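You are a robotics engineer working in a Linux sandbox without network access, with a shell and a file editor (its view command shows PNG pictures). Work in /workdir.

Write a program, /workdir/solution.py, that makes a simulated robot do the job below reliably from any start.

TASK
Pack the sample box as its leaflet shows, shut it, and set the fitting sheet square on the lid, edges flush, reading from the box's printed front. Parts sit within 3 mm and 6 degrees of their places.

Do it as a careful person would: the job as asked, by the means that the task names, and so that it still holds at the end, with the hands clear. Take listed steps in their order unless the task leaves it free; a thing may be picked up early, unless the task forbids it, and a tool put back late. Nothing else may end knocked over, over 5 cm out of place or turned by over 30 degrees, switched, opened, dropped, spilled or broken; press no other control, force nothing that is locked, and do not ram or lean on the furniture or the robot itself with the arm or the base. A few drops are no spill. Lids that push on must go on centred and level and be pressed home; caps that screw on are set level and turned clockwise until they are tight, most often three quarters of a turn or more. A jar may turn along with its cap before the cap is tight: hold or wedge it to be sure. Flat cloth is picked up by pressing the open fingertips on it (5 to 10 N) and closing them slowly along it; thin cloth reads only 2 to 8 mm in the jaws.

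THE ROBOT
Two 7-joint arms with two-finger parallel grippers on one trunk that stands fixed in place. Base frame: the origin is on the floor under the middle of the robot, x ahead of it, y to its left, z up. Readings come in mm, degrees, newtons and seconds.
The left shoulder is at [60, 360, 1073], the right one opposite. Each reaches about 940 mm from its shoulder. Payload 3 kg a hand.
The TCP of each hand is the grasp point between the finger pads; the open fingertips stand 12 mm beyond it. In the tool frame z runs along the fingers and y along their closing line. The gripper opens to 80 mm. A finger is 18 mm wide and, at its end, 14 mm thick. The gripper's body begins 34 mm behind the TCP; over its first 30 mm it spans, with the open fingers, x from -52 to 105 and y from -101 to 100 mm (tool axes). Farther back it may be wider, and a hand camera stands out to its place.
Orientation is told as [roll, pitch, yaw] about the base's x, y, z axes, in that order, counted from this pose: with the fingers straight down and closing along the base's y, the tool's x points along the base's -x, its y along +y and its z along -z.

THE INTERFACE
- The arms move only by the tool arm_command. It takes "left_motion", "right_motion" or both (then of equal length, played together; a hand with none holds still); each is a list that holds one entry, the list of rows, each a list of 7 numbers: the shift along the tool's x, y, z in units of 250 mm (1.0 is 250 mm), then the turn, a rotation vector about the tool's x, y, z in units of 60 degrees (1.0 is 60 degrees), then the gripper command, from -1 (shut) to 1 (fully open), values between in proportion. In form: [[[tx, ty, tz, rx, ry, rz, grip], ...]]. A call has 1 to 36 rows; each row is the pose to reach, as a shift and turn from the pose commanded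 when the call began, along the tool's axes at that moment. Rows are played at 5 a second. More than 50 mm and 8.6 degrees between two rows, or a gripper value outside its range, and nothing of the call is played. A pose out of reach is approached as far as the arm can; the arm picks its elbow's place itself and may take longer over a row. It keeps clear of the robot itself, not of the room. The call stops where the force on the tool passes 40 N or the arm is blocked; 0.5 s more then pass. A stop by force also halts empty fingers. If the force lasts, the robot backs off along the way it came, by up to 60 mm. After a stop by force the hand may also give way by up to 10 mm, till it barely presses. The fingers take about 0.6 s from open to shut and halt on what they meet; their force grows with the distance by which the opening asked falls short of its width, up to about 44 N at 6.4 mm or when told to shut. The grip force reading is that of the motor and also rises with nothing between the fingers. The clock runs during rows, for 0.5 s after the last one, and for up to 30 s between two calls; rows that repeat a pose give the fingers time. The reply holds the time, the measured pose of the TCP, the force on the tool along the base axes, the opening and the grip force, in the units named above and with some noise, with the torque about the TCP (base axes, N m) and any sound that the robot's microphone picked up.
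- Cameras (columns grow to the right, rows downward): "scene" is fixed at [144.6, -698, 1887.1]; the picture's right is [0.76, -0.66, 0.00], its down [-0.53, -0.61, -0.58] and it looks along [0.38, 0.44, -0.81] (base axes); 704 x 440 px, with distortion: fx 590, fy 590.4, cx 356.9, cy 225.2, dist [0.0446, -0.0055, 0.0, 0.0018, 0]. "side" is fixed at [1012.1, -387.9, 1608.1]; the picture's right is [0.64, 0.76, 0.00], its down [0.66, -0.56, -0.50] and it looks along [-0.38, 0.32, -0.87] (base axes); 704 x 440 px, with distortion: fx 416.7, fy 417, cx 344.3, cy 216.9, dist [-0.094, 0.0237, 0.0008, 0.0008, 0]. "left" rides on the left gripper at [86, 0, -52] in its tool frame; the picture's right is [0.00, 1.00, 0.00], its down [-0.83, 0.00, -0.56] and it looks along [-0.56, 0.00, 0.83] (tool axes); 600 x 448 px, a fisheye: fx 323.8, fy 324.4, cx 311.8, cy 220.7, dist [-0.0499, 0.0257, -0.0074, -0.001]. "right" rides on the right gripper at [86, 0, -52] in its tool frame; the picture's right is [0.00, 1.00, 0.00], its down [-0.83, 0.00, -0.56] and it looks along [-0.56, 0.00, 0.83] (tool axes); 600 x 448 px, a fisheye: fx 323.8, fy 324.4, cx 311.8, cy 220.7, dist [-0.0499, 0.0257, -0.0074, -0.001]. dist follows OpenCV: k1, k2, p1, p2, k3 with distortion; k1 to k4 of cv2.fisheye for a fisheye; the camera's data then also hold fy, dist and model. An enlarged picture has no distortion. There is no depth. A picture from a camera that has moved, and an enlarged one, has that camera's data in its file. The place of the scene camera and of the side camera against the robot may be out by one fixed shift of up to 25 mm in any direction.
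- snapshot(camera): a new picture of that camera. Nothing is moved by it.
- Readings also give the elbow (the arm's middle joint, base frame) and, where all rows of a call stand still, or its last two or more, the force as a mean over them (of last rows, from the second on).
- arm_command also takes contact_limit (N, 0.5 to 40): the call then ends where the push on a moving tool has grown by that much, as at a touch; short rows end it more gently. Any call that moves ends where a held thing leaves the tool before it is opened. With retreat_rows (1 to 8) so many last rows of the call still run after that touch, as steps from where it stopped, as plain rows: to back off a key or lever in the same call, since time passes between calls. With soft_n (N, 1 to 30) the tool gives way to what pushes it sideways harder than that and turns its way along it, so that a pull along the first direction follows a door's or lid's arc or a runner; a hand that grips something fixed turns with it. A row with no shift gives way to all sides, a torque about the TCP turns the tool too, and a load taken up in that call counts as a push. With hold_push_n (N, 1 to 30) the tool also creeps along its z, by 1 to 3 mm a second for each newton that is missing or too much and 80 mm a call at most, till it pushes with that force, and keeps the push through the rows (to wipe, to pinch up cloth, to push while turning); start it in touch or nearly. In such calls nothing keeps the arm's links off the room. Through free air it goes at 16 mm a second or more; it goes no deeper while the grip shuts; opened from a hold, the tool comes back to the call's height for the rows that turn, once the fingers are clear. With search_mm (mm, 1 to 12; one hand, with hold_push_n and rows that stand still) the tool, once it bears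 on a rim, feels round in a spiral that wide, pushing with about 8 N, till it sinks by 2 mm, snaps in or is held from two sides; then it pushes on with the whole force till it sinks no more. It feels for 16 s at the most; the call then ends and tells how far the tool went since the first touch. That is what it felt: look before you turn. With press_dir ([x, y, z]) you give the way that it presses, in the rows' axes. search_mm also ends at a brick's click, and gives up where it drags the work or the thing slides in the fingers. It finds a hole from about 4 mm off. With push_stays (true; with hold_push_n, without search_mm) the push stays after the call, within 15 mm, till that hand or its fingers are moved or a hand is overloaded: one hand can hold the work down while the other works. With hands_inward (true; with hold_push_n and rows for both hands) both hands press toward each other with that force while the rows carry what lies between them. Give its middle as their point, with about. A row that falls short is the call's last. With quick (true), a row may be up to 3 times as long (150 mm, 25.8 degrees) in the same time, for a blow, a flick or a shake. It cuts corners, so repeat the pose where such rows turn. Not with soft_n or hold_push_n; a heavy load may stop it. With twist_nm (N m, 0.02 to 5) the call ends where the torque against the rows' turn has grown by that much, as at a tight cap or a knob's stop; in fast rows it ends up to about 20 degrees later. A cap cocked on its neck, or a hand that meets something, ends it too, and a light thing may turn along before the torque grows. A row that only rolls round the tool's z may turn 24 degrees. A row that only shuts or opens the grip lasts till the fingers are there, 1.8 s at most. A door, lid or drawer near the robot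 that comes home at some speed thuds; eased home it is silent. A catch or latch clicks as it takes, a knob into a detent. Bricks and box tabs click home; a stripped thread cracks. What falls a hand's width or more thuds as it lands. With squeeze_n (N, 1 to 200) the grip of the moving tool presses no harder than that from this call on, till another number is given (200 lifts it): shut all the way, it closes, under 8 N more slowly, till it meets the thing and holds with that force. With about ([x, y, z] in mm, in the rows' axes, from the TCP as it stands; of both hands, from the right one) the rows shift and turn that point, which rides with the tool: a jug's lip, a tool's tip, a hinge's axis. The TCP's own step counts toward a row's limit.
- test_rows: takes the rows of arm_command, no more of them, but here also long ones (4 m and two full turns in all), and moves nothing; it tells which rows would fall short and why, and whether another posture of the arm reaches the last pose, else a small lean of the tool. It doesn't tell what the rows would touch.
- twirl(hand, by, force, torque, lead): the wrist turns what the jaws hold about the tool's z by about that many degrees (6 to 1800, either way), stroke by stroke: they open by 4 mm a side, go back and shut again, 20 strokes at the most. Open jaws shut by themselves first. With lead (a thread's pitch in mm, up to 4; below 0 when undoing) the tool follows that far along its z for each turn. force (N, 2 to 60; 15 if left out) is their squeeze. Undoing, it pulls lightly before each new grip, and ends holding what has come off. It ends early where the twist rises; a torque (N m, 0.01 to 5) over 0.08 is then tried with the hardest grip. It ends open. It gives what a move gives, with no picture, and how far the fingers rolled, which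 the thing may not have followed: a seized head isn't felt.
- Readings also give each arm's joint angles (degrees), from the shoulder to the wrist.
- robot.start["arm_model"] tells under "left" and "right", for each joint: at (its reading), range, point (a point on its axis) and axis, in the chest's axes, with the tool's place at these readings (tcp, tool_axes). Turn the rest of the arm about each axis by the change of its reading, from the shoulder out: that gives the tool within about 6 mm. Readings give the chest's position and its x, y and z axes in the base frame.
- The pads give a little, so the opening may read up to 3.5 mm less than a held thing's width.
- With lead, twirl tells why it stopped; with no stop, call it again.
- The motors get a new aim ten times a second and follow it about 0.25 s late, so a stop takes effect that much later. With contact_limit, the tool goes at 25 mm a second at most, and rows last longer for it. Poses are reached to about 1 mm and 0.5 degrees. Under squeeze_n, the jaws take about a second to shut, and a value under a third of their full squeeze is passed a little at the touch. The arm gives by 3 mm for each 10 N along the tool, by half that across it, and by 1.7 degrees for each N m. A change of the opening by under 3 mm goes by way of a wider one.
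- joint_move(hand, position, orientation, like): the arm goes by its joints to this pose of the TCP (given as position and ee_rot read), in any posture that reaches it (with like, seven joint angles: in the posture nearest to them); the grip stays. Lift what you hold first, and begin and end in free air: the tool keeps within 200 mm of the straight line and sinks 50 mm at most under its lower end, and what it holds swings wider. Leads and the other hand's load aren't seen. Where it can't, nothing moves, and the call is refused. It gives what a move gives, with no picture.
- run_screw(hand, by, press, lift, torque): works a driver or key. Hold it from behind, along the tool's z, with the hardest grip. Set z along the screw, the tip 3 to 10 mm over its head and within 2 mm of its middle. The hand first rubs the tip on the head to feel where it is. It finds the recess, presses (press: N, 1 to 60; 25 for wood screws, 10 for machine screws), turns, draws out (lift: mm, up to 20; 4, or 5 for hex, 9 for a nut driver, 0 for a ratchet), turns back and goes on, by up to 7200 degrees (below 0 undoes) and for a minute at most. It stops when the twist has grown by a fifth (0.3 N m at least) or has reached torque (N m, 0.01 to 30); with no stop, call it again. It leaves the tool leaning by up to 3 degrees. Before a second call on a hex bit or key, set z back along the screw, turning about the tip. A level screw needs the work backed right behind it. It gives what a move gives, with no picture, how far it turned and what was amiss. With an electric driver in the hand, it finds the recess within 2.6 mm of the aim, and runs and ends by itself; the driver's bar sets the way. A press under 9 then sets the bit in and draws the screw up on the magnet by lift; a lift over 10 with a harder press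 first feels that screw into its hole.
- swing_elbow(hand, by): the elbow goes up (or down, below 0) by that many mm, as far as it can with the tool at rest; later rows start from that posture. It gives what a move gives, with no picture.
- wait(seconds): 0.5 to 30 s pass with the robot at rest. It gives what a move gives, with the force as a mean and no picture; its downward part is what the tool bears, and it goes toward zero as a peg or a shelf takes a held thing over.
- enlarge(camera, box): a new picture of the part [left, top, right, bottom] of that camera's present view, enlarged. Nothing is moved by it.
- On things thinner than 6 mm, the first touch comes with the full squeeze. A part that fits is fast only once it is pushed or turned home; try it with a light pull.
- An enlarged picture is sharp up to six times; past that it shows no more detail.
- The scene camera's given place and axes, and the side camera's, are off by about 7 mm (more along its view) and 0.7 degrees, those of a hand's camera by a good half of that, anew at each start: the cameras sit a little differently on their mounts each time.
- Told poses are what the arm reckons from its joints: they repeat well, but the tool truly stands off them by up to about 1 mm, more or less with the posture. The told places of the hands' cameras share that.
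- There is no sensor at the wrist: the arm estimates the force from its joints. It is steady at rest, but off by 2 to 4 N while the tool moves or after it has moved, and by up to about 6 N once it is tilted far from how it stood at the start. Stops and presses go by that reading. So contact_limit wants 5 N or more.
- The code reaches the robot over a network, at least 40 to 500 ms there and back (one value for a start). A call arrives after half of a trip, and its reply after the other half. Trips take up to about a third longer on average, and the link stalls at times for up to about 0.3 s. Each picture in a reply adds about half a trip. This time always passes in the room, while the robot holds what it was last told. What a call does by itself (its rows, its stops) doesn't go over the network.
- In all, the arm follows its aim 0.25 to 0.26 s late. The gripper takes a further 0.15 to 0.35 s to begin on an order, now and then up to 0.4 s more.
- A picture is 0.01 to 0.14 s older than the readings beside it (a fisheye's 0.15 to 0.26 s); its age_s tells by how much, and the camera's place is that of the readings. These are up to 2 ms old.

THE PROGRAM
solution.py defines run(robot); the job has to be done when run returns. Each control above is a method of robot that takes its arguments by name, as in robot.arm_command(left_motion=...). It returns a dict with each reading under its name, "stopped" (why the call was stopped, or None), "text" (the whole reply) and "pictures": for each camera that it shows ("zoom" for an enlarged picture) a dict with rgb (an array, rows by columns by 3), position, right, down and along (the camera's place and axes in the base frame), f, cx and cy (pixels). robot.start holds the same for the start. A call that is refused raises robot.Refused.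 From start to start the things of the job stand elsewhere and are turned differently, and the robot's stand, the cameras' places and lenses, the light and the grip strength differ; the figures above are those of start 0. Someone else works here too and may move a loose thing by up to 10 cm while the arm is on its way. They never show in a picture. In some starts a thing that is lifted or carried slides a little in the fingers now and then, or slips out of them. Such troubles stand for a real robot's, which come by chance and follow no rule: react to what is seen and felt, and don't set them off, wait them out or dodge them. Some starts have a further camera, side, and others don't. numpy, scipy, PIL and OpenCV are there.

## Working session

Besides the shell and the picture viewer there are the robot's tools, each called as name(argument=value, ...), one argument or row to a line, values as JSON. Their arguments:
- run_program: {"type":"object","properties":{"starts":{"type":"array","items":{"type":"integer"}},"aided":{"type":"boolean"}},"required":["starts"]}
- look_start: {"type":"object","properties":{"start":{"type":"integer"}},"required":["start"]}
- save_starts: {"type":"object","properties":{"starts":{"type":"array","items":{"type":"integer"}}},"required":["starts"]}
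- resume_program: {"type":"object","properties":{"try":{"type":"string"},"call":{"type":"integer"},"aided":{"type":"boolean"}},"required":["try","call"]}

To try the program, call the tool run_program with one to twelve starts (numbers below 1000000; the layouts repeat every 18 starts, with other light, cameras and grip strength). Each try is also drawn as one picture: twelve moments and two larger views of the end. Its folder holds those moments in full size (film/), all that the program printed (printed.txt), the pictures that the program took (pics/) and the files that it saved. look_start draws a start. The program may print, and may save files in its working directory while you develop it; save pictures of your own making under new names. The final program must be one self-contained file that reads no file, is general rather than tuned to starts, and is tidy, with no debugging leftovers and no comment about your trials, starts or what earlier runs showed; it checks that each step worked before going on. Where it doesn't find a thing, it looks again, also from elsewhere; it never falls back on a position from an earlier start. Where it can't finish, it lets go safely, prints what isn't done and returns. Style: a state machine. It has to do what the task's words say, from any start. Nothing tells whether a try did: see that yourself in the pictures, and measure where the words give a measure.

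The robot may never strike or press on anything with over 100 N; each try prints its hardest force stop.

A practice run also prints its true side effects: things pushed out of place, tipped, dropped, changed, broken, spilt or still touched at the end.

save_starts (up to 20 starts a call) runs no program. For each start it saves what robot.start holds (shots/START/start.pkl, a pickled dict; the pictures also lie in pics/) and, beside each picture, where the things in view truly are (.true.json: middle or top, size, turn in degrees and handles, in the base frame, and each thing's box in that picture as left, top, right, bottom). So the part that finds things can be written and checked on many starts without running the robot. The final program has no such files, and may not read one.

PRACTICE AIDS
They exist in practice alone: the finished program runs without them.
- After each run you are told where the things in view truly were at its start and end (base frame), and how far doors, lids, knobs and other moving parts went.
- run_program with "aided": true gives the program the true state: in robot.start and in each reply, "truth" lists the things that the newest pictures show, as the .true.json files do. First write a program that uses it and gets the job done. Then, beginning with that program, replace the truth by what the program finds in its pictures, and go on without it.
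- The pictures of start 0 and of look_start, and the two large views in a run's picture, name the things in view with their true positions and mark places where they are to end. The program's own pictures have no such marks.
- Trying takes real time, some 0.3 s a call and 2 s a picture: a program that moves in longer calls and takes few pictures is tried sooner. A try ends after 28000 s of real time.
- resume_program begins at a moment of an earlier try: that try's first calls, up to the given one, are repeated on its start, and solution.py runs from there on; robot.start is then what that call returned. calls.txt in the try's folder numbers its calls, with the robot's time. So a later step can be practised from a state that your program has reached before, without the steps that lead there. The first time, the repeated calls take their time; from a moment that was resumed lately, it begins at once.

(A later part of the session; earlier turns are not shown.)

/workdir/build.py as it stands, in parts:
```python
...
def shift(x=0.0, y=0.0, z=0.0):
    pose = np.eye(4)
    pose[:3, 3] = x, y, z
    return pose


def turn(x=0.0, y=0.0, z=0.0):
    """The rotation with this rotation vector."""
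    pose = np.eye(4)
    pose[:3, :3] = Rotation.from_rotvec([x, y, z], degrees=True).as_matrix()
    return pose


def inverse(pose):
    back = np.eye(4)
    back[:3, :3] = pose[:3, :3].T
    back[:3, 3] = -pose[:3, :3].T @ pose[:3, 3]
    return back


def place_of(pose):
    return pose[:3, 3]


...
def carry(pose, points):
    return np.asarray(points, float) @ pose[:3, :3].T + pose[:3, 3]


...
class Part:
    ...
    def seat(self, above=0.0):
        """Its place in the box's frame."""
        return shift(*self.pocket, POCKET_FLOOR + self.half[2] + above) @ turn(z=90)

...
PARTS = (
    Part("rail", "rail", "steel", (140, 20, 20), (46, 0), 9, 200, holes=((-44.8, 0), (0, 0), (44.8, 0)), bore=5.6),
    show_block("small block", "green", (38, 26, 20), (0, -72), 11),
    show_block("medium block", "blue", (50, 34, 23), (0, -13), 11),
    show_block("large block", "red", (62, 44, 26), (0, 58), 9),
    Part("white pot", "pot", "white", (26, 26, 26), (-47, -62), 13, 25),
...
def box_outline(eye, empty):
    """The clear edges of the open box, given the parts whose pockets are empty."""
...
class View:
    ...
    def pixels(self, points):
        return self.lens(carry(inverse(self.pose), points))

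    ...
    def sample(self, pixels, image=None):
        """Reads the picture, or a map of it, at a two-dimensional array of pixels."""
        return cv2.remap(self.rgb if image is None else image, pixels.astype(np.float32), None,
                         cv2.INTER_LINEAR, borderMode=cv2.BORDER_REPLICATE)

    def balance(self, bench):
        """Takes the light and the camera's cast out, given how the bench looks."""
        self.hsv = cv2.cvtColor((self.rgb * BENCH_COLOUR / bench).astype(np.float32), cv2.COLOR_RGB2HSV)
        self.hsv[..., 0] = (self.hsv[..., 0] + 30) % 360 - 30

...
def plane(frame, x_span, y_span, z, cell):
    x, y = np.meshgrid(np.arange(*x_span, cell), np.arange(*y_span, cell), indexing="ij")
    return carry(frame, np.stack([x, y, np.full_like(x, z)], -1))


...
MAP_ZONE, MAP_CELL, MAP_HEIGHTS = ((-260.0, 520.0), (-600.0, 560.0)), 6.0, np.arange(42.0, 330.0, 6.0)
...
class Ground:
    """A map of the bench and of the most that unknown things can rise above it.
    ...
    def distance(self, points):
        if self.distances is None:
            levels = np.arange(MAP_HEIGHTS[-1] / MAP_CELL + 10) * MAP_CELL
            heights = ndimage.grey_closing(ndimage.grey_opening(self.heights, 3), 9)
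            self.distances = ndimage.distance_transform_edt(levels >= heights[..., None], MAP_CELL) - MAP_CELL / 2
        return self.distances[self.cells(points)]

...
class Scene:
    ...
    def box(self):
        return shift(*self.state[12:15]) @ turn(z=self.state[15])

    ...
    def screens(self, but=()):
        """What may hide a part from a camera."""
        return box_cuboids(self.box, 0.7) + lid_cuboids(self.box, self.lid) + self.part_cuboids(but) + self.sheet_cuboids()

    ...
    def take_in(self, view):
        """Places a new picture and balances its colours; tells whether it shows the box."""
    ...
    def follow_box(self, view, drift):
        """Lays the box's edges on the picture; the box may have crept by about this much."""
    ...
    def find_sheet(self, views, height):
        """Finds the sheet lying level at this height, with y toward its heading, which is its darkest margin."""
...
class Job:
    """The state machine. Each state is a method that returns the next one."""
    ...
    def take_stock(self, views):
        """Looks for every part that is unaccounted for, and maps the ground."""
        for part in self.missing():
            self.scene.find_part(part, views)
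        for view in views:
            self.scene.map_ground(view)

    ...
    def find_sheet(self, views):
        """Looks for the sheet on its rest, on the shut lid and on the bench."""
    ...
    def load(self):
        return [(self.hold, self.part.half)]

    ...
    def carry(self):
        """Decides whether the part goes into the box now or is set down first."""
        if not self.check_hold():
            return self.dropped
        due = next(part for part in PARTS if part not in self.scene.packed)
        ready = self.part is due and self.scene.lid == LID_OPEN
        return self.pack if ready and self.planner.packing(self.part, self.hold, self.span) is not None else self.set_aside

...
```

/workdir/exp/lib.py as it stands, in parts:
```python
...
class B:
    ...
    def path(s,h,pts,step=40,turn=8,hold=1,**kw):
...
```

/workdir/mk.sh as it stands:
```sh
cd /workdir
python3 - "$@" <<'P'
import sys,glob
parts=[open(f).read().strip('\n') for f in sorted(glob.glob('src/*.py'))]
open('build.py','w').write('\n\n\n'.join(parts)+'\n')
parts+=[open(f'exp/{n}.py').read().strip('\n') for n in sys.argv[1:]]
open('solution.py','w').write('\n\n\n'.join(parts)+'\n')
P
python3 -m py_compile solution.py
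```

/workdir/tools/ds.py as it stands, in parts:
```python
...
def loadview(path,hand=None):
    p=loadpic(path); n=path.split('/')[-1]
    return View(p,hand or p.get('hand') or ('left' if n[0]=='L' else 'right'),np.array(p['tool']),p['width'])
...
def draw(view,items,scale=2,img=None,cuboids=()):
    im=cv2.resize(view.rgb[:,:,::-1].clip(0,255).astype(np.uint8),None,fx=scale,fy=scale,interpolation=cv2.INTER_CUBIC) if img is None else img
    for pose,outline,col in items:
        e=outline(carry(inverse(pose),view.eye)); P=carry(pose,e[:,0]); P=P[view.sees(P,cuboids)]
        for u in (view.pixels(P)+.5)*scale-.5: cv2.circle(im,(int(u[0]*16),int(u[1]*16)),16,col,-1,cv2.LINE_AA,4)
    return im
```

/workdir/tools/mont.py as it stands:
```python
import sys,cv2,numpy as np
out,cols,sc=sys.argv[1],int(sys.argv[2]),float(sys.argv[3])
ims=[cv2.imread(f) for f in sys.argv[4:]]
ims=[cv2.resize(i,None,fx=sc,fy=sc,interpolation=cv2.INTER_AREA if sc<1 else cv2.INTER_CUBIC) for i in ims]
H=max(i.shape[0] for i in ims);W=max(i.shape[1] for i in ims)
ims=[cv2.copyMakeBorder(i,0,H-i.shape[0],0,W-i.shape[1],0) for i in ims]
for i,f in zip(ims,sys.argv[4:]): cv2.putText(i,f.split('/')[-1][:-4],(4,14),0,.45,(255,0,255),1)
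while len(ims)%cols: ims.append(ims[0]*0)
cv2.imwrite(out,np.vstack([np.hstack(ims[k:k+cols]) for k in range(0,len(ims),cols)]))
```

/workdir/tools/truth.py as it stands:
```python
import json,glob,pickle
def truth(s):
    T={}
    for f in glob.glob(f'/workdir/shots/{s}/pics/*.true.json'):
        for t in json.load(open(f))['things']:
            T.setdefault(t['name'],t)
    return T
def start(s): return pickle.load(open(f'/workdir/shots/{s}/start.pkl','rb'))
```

```bash
cd /workdir && head -150 runs/010_start2/printed.txt | cut -c1-220
```

```text
#0 t=0 survey 
   v024 sheet [-253.96   31.77  -24.98] [  -0.     -0.   -108.09]
   find rail [ 183. -184.   10.] v024
   find small block [  69. -298.    9.] v024
   find medium block [ -36. -247.   11.] v024
   find large block [  55. -222.   13.] v024
   find white pot [-157. -150.   13.] v024
   find orange pack [ -57. -176.   12.] v024
   find yellow pot [-159.   11.   14.] v024
#25 t=44 pick rail
   v028 no box
#28 t=56 close_on  132 [ 0. -0. -0.] jaws 36.0 out [0. 0. 1.]
   v036 no box
   v036 held w 20.0 d [-1.    0.68 -0.02] [-0.04 -0.11  0.02] 
#36 t=66 pack rail
   v038 held w 20.0 d [ 0.22 -0.38 -0.01] [ 0.04 -0.07 -0.12] in box [-0.5  -0.8  48.48] [-6.88 -0.18  0.11]
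   v044 held w 20.0 d [ 0.05 -0.13 -0.13] [ 0.03  0.11 -0.04] in box [ 0.49 -0.01 17.12] [-7.25  0.05 -0.46]
   v050 held w 20.0 d [-0.01 -0.05 -0.01] [ 0.02  0.01 -0.  ] in box [0.12 0.48 3.46] [-7.11  0.08 -0.01]
   v054 pocket True [-0.67  2.16  0.01] [-0.03  0.03 -0.08]
Packed the rail.
#54 t=87 pick large block
   v057 no box
#57 t=93 close_on  90 [-0. 12.  0.] jaws 60.0 out [0. 0. 1.]
   v065 no box
   v065 held w 43.7 d [-0.71  0.26 -0.25] [-0.02 -0.66 -0.05] 
#65 t=103 set_aside large block
   parking [ 105. -210.   13.] [ 0.  -0.  67.3]
   v068 no box
   v068 held w 43.7 d [0.14 0.07 0.04] [ 0.02 -0.45  0.04] 
   v073 no box
#73 t=112 pick large block
   v076 no box
#76 t=116 close_on  60 [ 0. -0. -0.] jaws 60.0 out [0. 0. 1.]
   v084 no box
   v084 held w 43.7 d [-0.98  0.18 -0.24] [-0.01  0.15 -0.06] 
#84 t=126 set_aside large block
   parking [ 105. -210.   13.] [-0.  -0.  67.3]
   v087 no box
   v087 held w 43.7 d [-0.01  0.03 -0.  ] [-0.01  0.02 -0.08] 
   v092 no box
#92 t=135 pick large block
   v095 no box
#95 t=140 close_on  60 [ 0.  0. -0.] jaws 60.0 out [0. 0. 1.]
   v103 no box
   v103 held w 43.7 d [-1.09  0.18 -0.44] [-0.05 -0.48  0.05] 
#103 t=151 set_aside large block
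   parking [ 105. -210.   13.] [-0.  -0.  67.3]
   v106 no box
   v106 held w 43.7 d [ 0.01  0.1  -0.41] [ 0.11  0.64 -0.1 ] 
   v111 no box
#111 t=159 pick large block
   v114 no box
#114 t=163 close_on  60 [-0.  0.  0.] jaws 60.0 out [0. 0. 1.]
   v122 no box
   v122 held w 43.7 d [-1.87  0.32 -0.33] [-0.12  0.33  0.17] 
#122 t=173 set_aside large block
   parking [ 105. -210.   13.] [-0.   0.  67.3]
   v125 no box
   v125 held w 43.7 d [ 0.01 -0.01 -0.02] [-0.04  0.11  0.05] 
   v130 no box
#130 t=182 pick large block
   v133 no box
#133 t=187 close_on  60 [-0. -0. -0.] jaws 60.0 out [0. 0. 1.]
   v141 no box
   v141 held w 43.7 d [-0.3   0.27  0.22] [-0.1   0.05  0.18] 
#141 t=197 set_aside large block
   parking [ 105. -210.   13.] [ 0.   0.  67.3]
   v144 no box
   v144 held w 43.7 d [-0.2   0.02  0.14] [-0.07 -0.04  0.08] 
   v149 no box
#149 t=206 pick large block
   v152 no box
#152 t=210 close_on  60 [-0. -0.  0.] jaws 60.0 out [0. 0. 1.]
   v160 no box
   v160 held w 43.7 d [-0.46  0.22 -0.13] [-0.15  0.25  0.07] 
#160 t=220 set_aside large block
   parking [ 105. -210.   13.] [ 0.  -0.  67.3]
   v163 no box
   v163 held w 43.7 d [0.01 0.02 0.  ] [-0.09  0.05 -0.05] 
  #164 STOP stopped in row 9 (right hand): the force on the tool changed by as much as was asked; the commanded pose now lies on the row's line, as far along as the tool got
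  #164 short right [0.75 0.19] joints [-2.0, 49.0, 14.4, 95.3, -17.4, 37.6, -38.6] F [-0.7, 0.2, 0.2] w 43.7
   v168 no box
#168 t=229 pick large block
   v171 no box
#171 t=233 close_on  60 [ 0. -0.  0.] jaws 60.0 out [0. 0. 1.]
  #178 STOP stopped in row 6 (right hand): the held thing left the tool; the commanded pose is now the measured one
  #178 short right [0.23 0.38] joints [-2.5, 44.8, 15.1, 96.8, -16.5, 40.2, -39.1] F [2.0, 0.8, 1.3] w 0.0
#178 t=244 dropped 
The large block slipped out of the fingers.
#179 t=246 search large block
   find large block [ 103. -211.   13.] v182
#182 t=250 pick large block
   v185 no box
#185 t=257 close_on  60 [ 0. -0.  0.] jaws 60.0 out [0. 0. 1.]
   v193 no box
   v193 held w 43.7 d [-1.53  0.07 -0.48] [ 0.02  0.09 -0.06] 
#193 t=266 set_aside large block
   parking [ 105. -210.   13.] [ 0.    0.   37.22]
   v196 no box
   v196 held w 43.7 d [ 0.12 -0.01 -0.15] [ 0.04  0.03 -0.03] 
  #197 STOP stopped in row 9 (right hand): the force on the tool changed by as much as was asked; the commanded pose now lies on the row's line, as far along as the tool got
  #197 short right [0.57 0.28] joints [2.1, 48.3, 9.8, 95.6, -11.9, 36.8, -11.5] F [1.5, 0.4, -0.2] w 43.7
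   v201 no box
#201 t=276 pick large block
   v204 no box
#204 t=281 close_on  30 [ 0. -0.  0.] jaws 60.0 out [0. 0. 1.]
   v212 no box
   v212 held w 43.7 d [-1.32  0.15 -0.02] [-0.03  0.34 -0.02] 
#212 t=291 set_aside large block
   parking [ 105. -210.   13.] [-0.   -0.   37.22]
   v215 no box
   v215 held w 43.7 d [-0.07  0.03  0.06] [-0.01  0.12 -0.08] 
  #216 STOP stopped in row 9 (right hand): the force on the tool changed by as much as was asked; the commanded pose now lies on the row's line, as far along as the tool got
  #216 short right [0.45 0.06] joints [2.3, 48.2, 9.6, 95.7, -11.8, 36.6, -11.8] F [1.1, -1.0, -1.6] w 43.7
   v220 no box
#220 t=300 pick large block
   v223 no box
#223 t=304 close_on  30 [0. 0. 0.] jaws 60.0 out [0. 0. 1.]
   v231 no box
   v231 held w 43.7 d [-0.56  0.02  0.01] [ 0.13  0.27 -0.04] 
#231 t=314 set_aside large block
Stopped: could not set the large block down
  #232 STOP stopped in row 10 (right hand): the force on the tool changed by as much as was asked; the commanded pose now lies on the row's line, as far along as the tool got
  #232 short right [12.92  0.06] joints [2.6, 48.5, 9.3, 95.0, -11.5, 37.5, -12.0] F [1.6, 0.2, -2.5] w 43.7
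Not done: pack the small block, pack the medium block, pack the large block, pack the white pot, pack the orange pack, pack the yellow pot, shut the lid, set the sheet on the lid
calls 237 time 325.8 cpu 54
```

View /workdir/runs/010_start2/film.png

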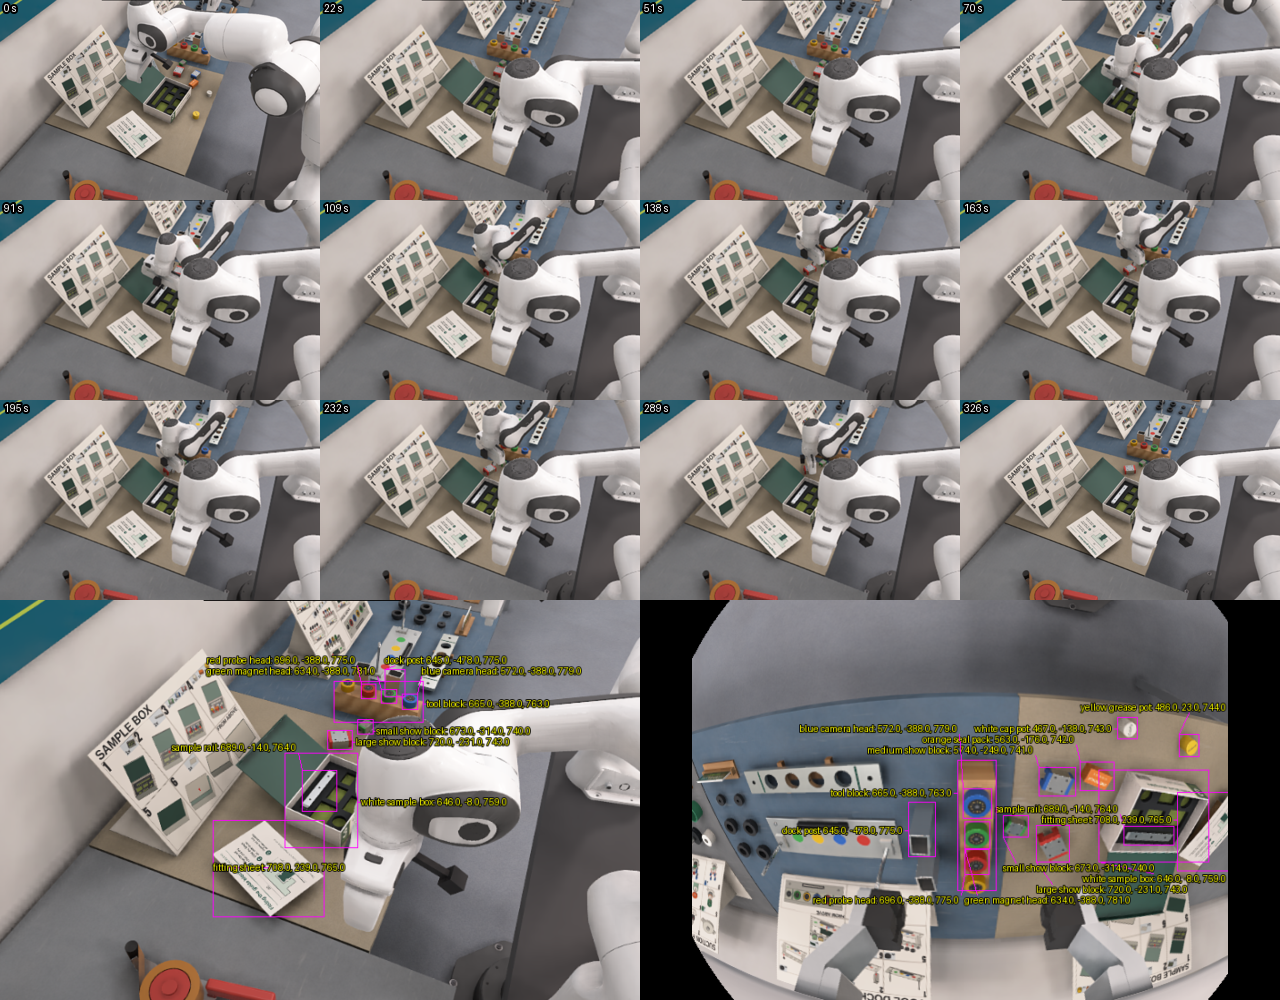

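```bash
cd /workdir && cat > tools/rv.py <<'E'
import sys; sys.path.insert(0,'/workdir/tools')
from ds import *
import pickle,os
np.set_printoptions(precision=2,suppress=True,linewidth=200)
class RB: pass
PN={p.name:p for p in PARTS}
def rundir(n,s=None): return sorted(glob.glob(f'/workdir/runs/{int(n):03d}_start{"*" if s is None else s}'))[0]
def meta(d,n): return json.load(open(f'{d}/{n}.json'))
def names(d): return sorted(os.path.basename(f)[:-5] for f in glob.glob(d+'/v[0-9]*.json'))
def job(d):
    s=int(d.split('start')[1])%18; rb=RB(); rb.start=pickle.load(open(f'/workdir/shots/{s}/start.pkl','rb')); return Job(rb)
def survey(d):
    j=job(d); sc=j.scene; views=[]
    for n in names(d):
        if meta(d,n)['loose']: break
        v=loadview(f'{d}/{n}'); v.name=n; v.shows_box=sc.take_in(v); views.append(v)
    j.find_sheet([v for v in views if v.hand=='left']); j.take_stock(views)
    return j,views
def restore(j,d,n):
    m=meta(d,n); sc=j.scene; sc.state=np.array(m['state']); sc.cover=np.array(m['cover']); sc.lid=m['lid']
    sc.packed={PN[k]:np.array(x) for k,x in m['packed'].items()}; sc.loose={PN[k]:np.array(x) for k,x in m['loose'].items()}
    sc.sheet=m['sheet'] and np.array(m['sheet']); sc.rest=m['rest'] and np.array(m['rest']); sc.bench={k:np.array(x) for k,x in m['bench'].items()}
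    j.part=m['part'] and PN[m['part']]; j.hold=m['hold'] and np.array(m['hold'])
    if sc.ground is None: sc.ground=Ground(sc.box)
    v=loadview(f'{d}/{n}'); v.name=n; (j.right if v.hand=='right' else j.left).pose=v.tool
    return v,m
def hmap(j,things=(),k=3):
    g=j.scene.ground; g.distance(np.zeros(3)); H=(g.distances<0).sum(2)*6
    im=cv2.applyColorMap(np.uint8(np.clip(H*1.5,0,255)),cv2.COLORMAP_JET); im[(H==0)&g.bench]=(120,150,170); im=cv2.resize(im,None,fx=k,fy=k,interpolation=0)
    for t in things:
        if 'size' in t:
            c=carry(inverse(g.frame)@shift(*t['centre'])@turn(z=t['yaw']),np.array([[1,1,0],[1,-1,0],[-1,-1,0],[-1,1,0]])*t['size']/2)
            cv2.polylines(im,[np.int32((c[:,1::-1]-[MAP_ZONE[1][0],MAP_ZONE[0][0]])/6*k+k/2)],True,(255,255,255))
    return np.ascontiguousarray(im[::-1,::-1]),H
E
cat > /tmp/t11.py <<'E'
import sys; sys.path.insert(0,'/workdir/tools')
from rv import *
from truth import truth
d=rundir(10); j,views=survey(d)
for n in ['v038','v044','v050','v054','v057']:
    m=meta(d,n); t={x['name']:x for x in m['truth']}
    print(n,np.array(m['state'][12:]),[(k,t[k]['centre'],t[k]['yaw']) for k in('white sample box','sample rail') if k in t])
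im,H=hmap(j,truth(2).values()); cv2.imwrite('/tmp/h.png',im)
print(H[35:70:2,25:50])
E
python3 /tmp/t11.py; d=runs/010_start2; ls $d | head -30 | tr '\n' ' '; rm -f /tmp/a.png; python3 tools/mont.py /tmp/a.png 3 0.85 $d/v036.png $d/v038.png $d/v044.png $d/v050.png $d/v054.png /tmp/h.png
```

```text
v038 [643.56  -8.09 730.17  -7.54] [('white sample box', [643.0, -8.0, 759.0], -97.0), ('sample rail', [689.0, -15.0, 814.0], -98.0)]
v044 [643.05  -7.88 730.27  -7.75] [('white sample box', [643.0, -8.0, 759.0], -97.0), ('sample rail', [688.0, -14.0, 782.0], -98.0)]
v050 [642.95  -7.95 730.22  -7.53] [('white sample box', [643.0, -8.0, 759.0], -97.0), ('sample rail', [688.0, -14.0, 768.0], -98.0)]
v054 [642.88  -8.   730.2   -7.43] [('white sample box', [646.0, -8.0, 759.0], -97.0), ('sample rail', [689.0, -14.0, 764.0], -97.0)]
v057 [643.65  -7.94 730.27  -7.3 ] [('white sample box', [646.0, -8.0, 759.0], -97.0), ('sample rail', [689.0, -14.0, 764.0], -97.0)]
[[  0   0   0   0   0   0  72  72  78  78  84  84  90  90  90  90   0   0   0   0   0   0   0   0   0]
 [  0   0   0   0   0  48  72  84  90  90  96  96 102 102 102  96   0   0   0   0   0   0   0   0   0]
 [  0   0   0   0   0  48  66  84  96  96 108 120 120 120 108  96  84   0   0   0   0   0   0   0   0]
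 [  0   0   0   0   0   0  66  84  96  96 108 120 120 120 114 102  90   0   0   0   0   0   0   0   0]
 [  0   0   0   0   0   0  54  72  84  96 102 108 114 114 114 102  90   0   0   0   0   0   0   0   0]
 [  0   0   0   0   0   0  54  72  84  96 102 108 114 114 114 102  96   0   0   0   0   0   0   0   0]
 [  0   0   0   0   0   0  48  66  84  96 102 108 114 114 114 102 102  84   0   0   0   0   0   0   0]
 [  0   0   0   0   0   0   0  66  84  96 102 108 114 114 114 114 102  90  78   0   0   0   0   0   0]
 [  0   0   0   0   0   0   0  60  78  90 102 108 114 114 114 114 102  90  78   0   0   0   0   0   0]
 [  0   0   0   0   0   0   0  54  72  84 102 108 114 114 114 114 102  90  78   0   0   0   0   0   0]
 [  0   0   0   0   0   0   0  48  66  84 102 108 114 114 114 114 102  90  78   0   0   0   0   0   0]
 [  0   0   0   0   0   0   0   0  60  84 102 114 120 132 132 132 120 108  96  78   0   0   0   0   0]
 [  0   0   0   0   0   0   0   0  54  78 102 114 126 138 138 138 120 108  96  78   0   0   0   0   0]
 [  0   0   0   0   0   0   0   0  54  78  96 114 132 138 138 138 126 108  96  84   0   0   0   0   0]
 [  0   0   0   0   0   0   0   0  48  66  84  96 108 138 138 138 126 114 102  90   0   0   0   0   0]
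 [  0   0   0   0   0   0   0   0   0  66  78  96 102 120 126 126 126 120 102  90   0   0   0   0   0]
 [  0   0   0   0   0   0   0   0   0  60  78  90 102 114 126 126 126 120 108  96   0   0   0   0   0]
 [  0   0   0   0   0   0   0   0   0  54  72  90 102 108 108 108 108 108 108  96  84   0   0   0   0]]
calls.txt film film.png pics printed.txt solution.py v003.json v003.png v005.json v005.png v007.json v007.png v009.json v009.png v011.json v011.png v013.json v013.png v015.json v015.png v018.json v018.png v020.json v020.png v022.json v022.png v024.json v024.png v028.json v028.png 
```

View /tmp/a.png

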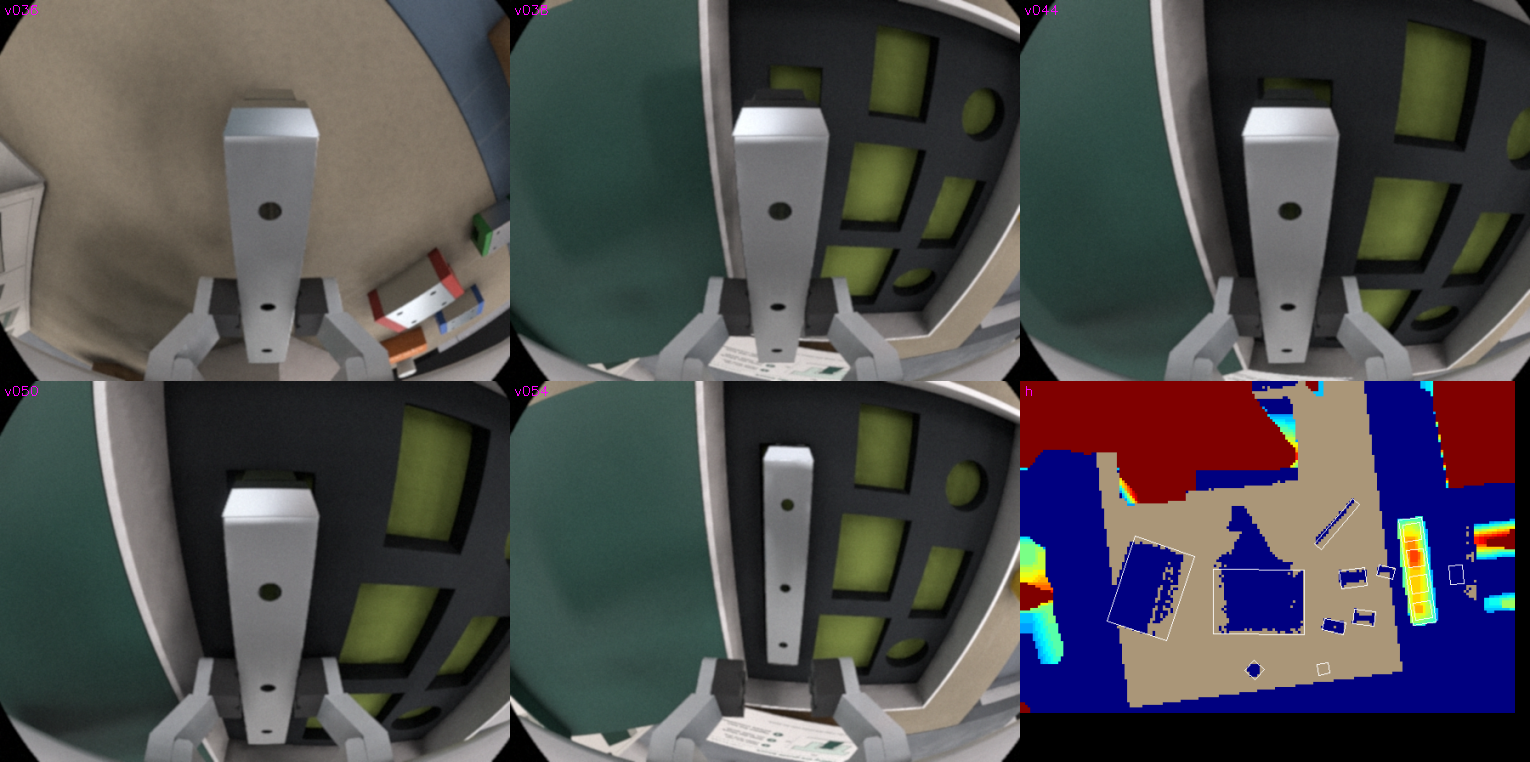

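```bash
cd /workdir && cat > /tmp/t11.py <<'E'
import sys; sys.path.insert(0,'/workdir/tools')
from rv import *
d=rundir(10); j=job(d); ims=[]
for n in ['v044','v050','v054','v181','v182']:
    if not os.path.exists(f'{d}/{n}.json'): continue
    v,m=restore(j,d,n); sc=j.scene; t={x['name']:x for x in m['truth']}
    b=sc.state.copy(); v.balance(sc.bench['right'])
    if j.hold is not None: v.blinds.append((v.tool@j.hold,j.part.half+2))
    for dr in(0.15,4.0):
        restore(j,d,n); ok=sc.follow_box(v,dr); print(n,dr,ok,b[12:],sc.state[12:],(sc.state-b)[:6],t.get('white sample box'))
    if n in('v054','v182'): ims.append(draw(v,[(sc.box,lambda e:box_outline(e,PARTS[1:]),(0,0,255)),(sc.box@PARTS[0].seat(),PARTS[0].outline,(0,255,0))],2,cuboids=sc.screens([PARTS[0]])[1:]))
cv2.imwrite('/tmp/a.png',ims[0])
E
rm -f /tmp/a.png; python3 /tmp/t11.py; sed -n 44,56p runs/010_start2/calls.txt | cut -c1-400
```

```text
v044 0.15 True [643.05  -7.88 730.27  -7.75] [642.95  -7.95 730.22  -7.54] [-0.09  0.03  0.08  0.    0.    0.01] {'name': 'white sample box', 'centre': [643.0, -8.0, 759.0], 'size': [214.0, 152.0, 58.0], 'yaw': -97.0, 'tilt': 0, 'foot_top_z': [730.0, 788.0]}
v044 4.0 True [643.05  -7.88 730.27  -7.75] [642.34  -8.14 730.27  -7.3 ] [ 0.02  0.05 -0.02  0.01 -0.01 -0.01] {'name': 'white sample box', 'centre': [643.0, -8.0, 759.0], 'size': [214.0, 152.0, 58.0], 'yaw': -97.0, 'tilt': 0, 'foot_top_z': [730.0, 788.0]}
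v050 0.15 True [642.95  -7.95 730.22  -7.53] [642.89  -8.   730.2   -7.45] [-0.08 -0.02  0.07 -0.    0.01  0.01] {'name': 'white sample box', 'centre': [643.0, -8.0, 759.0], 'size': [214.0, 152.0, 58.0], 'yaw': -97.0, 'tilt': 0, 'foot_top_z': [730.0, 788.0]}
v050 4.0 True [642.95  -7.95 730.22  -7.53] [642.46  -8.12 730.22  -7.29] [-0.01 -0.01  0.01 -0.    0.    0.  ] {'name': 'white sample box', 'centre': [643.0, -8.0, 759.0], 'size': [214.0, 152.0, 58.0], 'yaw': -97.0, 'tilt': 0, 'foot_top_z': [730.0, 788.0]}
v054 0.15 True [642.88  -8.   730.2   -7.43] [643.67  -7.95 730.28  -7.3 ] [ 0.22  0.09 -0.1   0.02 -0.01  0.05] {'name': 'white sample box', 'centre': [646.0, -8.0, 759.0], 'size': [214.0, 152.0, 58.0], 'yaw': -97.0, 'tilt': 0, 'foot_top_z': [730.0, 788.0]}
v054 4.0 True [642.88  -8.   730.2   -7.43] [646.05  -7.83 730.2   -7.11] [ 0.    0.03 -0.02  0.   -0.   -0.  ] {'name': 'white sample box', 'centre': [646.0, -8.0, 759.0], 'size': [214.0, 152.0, 58.0], 'yaw': -97.0, 'tilt': 0, 'foot_top_z': [730.0, 788.0]}
v182 0.15 True [643.65  -7.94 730.27  -7.3 ] [644.11  -7.91 730.09  -7.21] [-0.32 -0.11  0.23  0.    0.01 -0.07] {'name': 'white sample box', 'centre': [646.0, -8.0, 759.0], 'size': [214.0, 152.0, 58.0], 'yaw': -97.0, 'tilt': 0, 'foot_top_z': [730.0, 788.0]}
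v182 4.0 True [643.65  -7.94 730.27  -7.3 ] [645.6   -7.   730.27  -7.14] [ 0.07  0.03  0.03  0.   -0.02 -0.  ] {'name': 'white sample box', 'centre': [646.0, -8.0, 759.0], 'size': [214.0, 152.0, 58.0], 'yaw': -97.0, 'tilt': 0, 'foot_top_z': [730.0, 788.0]}
44 77.2 s snapshot
45 78.3 s arm_command
46 79.3 s arm_command
47 80.3 s arm_command
48 81.2 s arm_command
49 82.8 s arm_command
50 82.9 s snapshot
51 84.6 s arm_command
52 86.0 s arm_command
53 87.4 s arm_command
54 87.4 s snapshot
55 90.8 s test_rows
56 92.7 s arm_command
```

View /tmp/a.png

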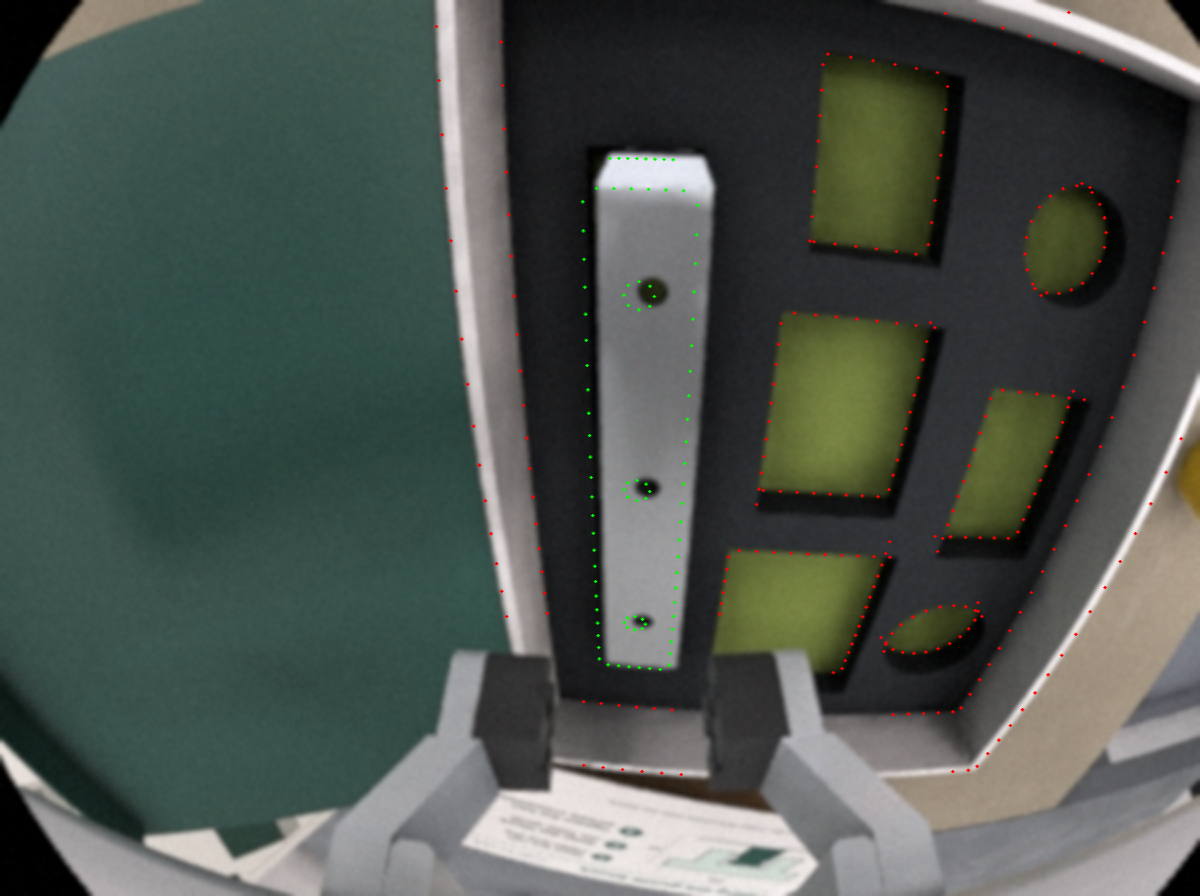

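```bash
cd /workdir && cat > /tmp/t11.py <<'E'
import sys; sys.path.insert(0,'/workdir/tools')
from rv import *
d=rundir(10); j=job(d); ims=[]
for n in ['v044','v050','v054','v182']:
    m=meta(d,n); t={x['name']:x for x in m['truth']}; print(n,t.get('sample rail'),m['width'],place_of(np.array(m['tool'])))
def rect(v,sc,z):
    P=plane(sc.box,(10,80),(-90,90),z,0.15); return np.clip(v.sample(v.pixels(P))*2.2,0,255).astype(np.uint8)[::-1,::-1,::-1].copy()
for n,z in(('v005',34),('v005',25),('v054',45),('v054',34)):
    v,m=restore(j,d,n); sc=j.scene; v.balance(np.array([170,152,128.])); print(sc.follow_box(v,4.0))
    im=rect(v,sc,z)
    for x in(35,46,57): 
        r=int((80-x)/.15); im[r,::6]=(0,0,255)
    ims.append(im[100:370])
cv2.imwrite('/tmp/a.png',np.vstack(ims))
E
rm -f /tmp/a.png; python3 /tmp/t11.py
```

```text
v044 {'name': 'sample rail', 'centre': [688.0, -14.0, 782.0], 'size': [140.0, 20.0, 20.0], 'yaw': -98.0, 'tilt': 7, 'foot_top_z': [770.0, 793.0]} 20.0 [686.72 -14.13 795.1 ]
v050 {'name': 'sample rail', 'centre': [688.0, -14.0, 768.0], 'size': [140.0, 20.0, 20.0], 'yaw': -98.0, 'tilt': 7, 'foot_top_z': [757.0, 779.0]} 20.0 [686.24 -14.4  781.51]
v054 {'name': 'sample rail', 'centre': [689.0, -14.0, 764.0], 'size': [140.0, 20.0, 20.0], 'yaw': -97.0, 'tilt': 0, 'foot_top_z': [754.0, 774.0]} 24.8 [686.27 -14.11 836.31]
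v182 {'name': 'sample rail', 'centre': [689.0, -14.0, 764.0], 'size': [140.0, 20.0, 20.0], 'yaw': -97.0, 'tilt': 0, 'foot_top_z': [754.0, 774.0]} 79.5 [ 596.86 -274.02  978.15]
True
True
True
True
```

View /tmp/a.png

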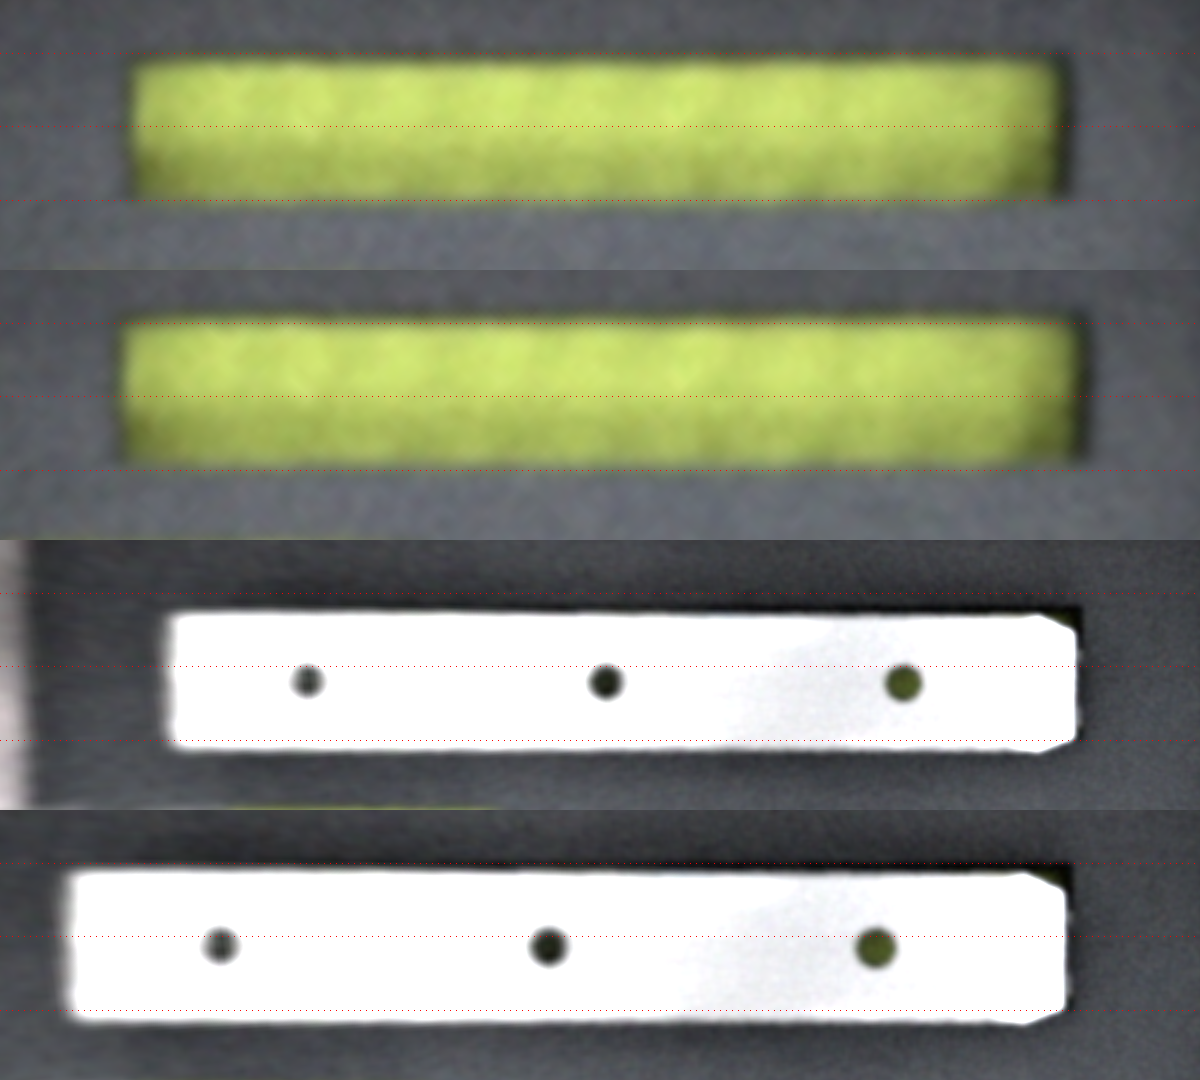

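```bash
cd /workdir && cat > exp/e6.py <<'E'
np.set_printoptions(precision=2,suppress=True,linewidth=200)
def run(robot):
    def show(tag,r):
        s=robot.snapshot(camera='right'); t={x['name']:x for x in s['truth']}
        print(tag,r['right_position'],r['right_contact_force'],r['right_gripper_width'],r['right_gripper_force'],t['white sample box']['centre'],t['sample rail']['centre'],t['sample rail']['tilt'])
    def go(w,z=0,n=2,**k):
        v=turn(x=7)[:3,:3]@[0,0,0]
        return robot.arm_command(right_motion=[[[0,0,z/250*(i+1)/n,0,0,0,w/40-1] for i in range(n)]],**k)
    show('hold',go(0))
    show('w23.2',go(23.2))
    show('w23.2',go(23.2))
    show('up3',go(23.2,-3))
    show('up6',go(23.2,-3))
    show('up12',go(23.2,-6))
    show('up24',go(23.2,-12))
E
sh mk.sh e6
```

```text
(no output)
```

resume_program(
  try="010_start2",
  call=50,
  aided=true,
)

```text
start 2: the program ran to its end; ended at 91 s after 14 calls; force stops 0; side effects: none; picture: runs/011_start2/film.png
truly, at the start (base frame, mm): white sample box middle [643.0, -8.0, 759.0], turned -98.0 degrees; sample rail middle [800.0, -215.0, 740.0], turned -48.0 degrees; large show block middle [669.0, -236.0, 743.0], turned -90.0 degrees; medium show block middle [574.0, -249.0, 741.0], turned 75.0 degrees; small show block middle [673.0, -314.0, 740.0], turned -111.0 degrees; yellow grease pot middle [486.0, 23.0, 744.0], turned 130.0 degrees; white cap pot middle [467.0, -138.0, 743.0], turned -177.0 degrees; orange seal pack middle [563.0, -176.0, 742.0], turned -110.0 degrees; fitting sheet middle [708.0, 239.0, 765.0], turned -26.0 degrees; blue camera head middle [572.0, -388.0, 779.0], turned -90.0 degrees; green magnet head middle [634.0, -388.0, 781.0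], turned -90.0 degrees; red probe head middle [696.0, -388.0, 775.0], turned -90.0 degrees; dock post middle [645.0, -478.0, 775.0], turned -94.0 degrees; tool block middle [665.0, -388.0, 763.0], turned -90.0 degrees; sample box lid middle [788.0, -28.0, 827.0], turned to 150.0 degrees (shut 0.0, open 150.0); yellow nozzle head middle [758.0, -388.0, 776.0], turned -90.0 degrees
truly, at the end (base frame, mm): white sample box middle [645.0, -8.0, 759.0], turned -98.0 degrees; sample rail middle [688.0, -14.0, 764.0], turned -97.0 degrees; large show block middle [669.0, -236.0, 743.0], turned -90.0 degrees; medium show block middle [574.0, -249.0, 741.0], turned 75.0 degrees; small show block middle [673.0, -314.0, 740.0], turned -111.0 degrees; yellow grease pot middle [486.0, 23.0, 744.0], turned 130.0 degrees; white cap pot middle [467.0, -138.0, 743.0], turned -177.0 degrees; orange seal pack middle [563.0, -176.0, 742.0], turned -110.0 degrees; fitting sheet middle [708.0, 239.0, 765.0], turned -26.0 degrees; sample box lid middle [790.0, -28.0, 827.0], turned to 150.0 degrees (shut 0.0, open 150.0); sheet rest middle [708.0, 239.0, 747.0], turned -110.0 degrees; sample box leaflet middle [1013.0, 66.0, 863.0], turned -92.0 degrees; red probe head middle [696.0, -388.0, 775.0], turned -90.0 degrees; tool block middle [665.0, -388.0, 763.0], turned -90.0 degrees; green magnet head middle [634.0, -388.0, 781.0], turned -90.0 degrees; yellow nozzle head middle [758.0, -388.0, 776.0], turned -90.0 degrees
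truly, parts that move: sample box lid turns from 0 (shut) to 150 (open) degrees: 150 at the start, 150 to 150 on the way, 150 at the end
hold [686.1, -14.3, 781.2] [0.9, 0.6, -3.1] 20.0 41.0 [643.0, -8.0, 759.0] [688.0, -14.0, 768.0] 7
w23.2 [686.3, -14.2, 781.7] [3.5, 0.0, 0.3] 22.9 1.0 [645.0, -8.0, 759.0] [689.0, -14.0, 764.0] 0
w23.2 [686.2, -14.2, 781.5] [3.5, 0.4, 0.8] 22.9 0.3 [645.0, -8.0, 759.0] [689.0, -14.0, 764.0] 0
up3 [685.8, -14.4, 784.1] [1.4, -0.1, 0.1] 22.9 0.1 [645.0, -8.0, 759.0] [688.0, -14.0, 764.0] 0
up6 [685.5, -14.6, 787.7] [1.6, 0.8, -0.6] 22.9 0.0 [645.0, -8.0, 759.0] [688.0, -14.0, 764.0] 0
up12 [684.6, -14.6, 793.0] [2.6, 0.3, -0.8] 22.9 0.1 [645.0, -8.0, 759.0] [688.0, -14.0, 764.0] 0
up24 [683.3, -14.0, 805.1] [0.8, 0.0, -2.9] 22.9 0.1 [645.0, -8.0, 759.0] [688.0, -14.0, 764.0] 0
```

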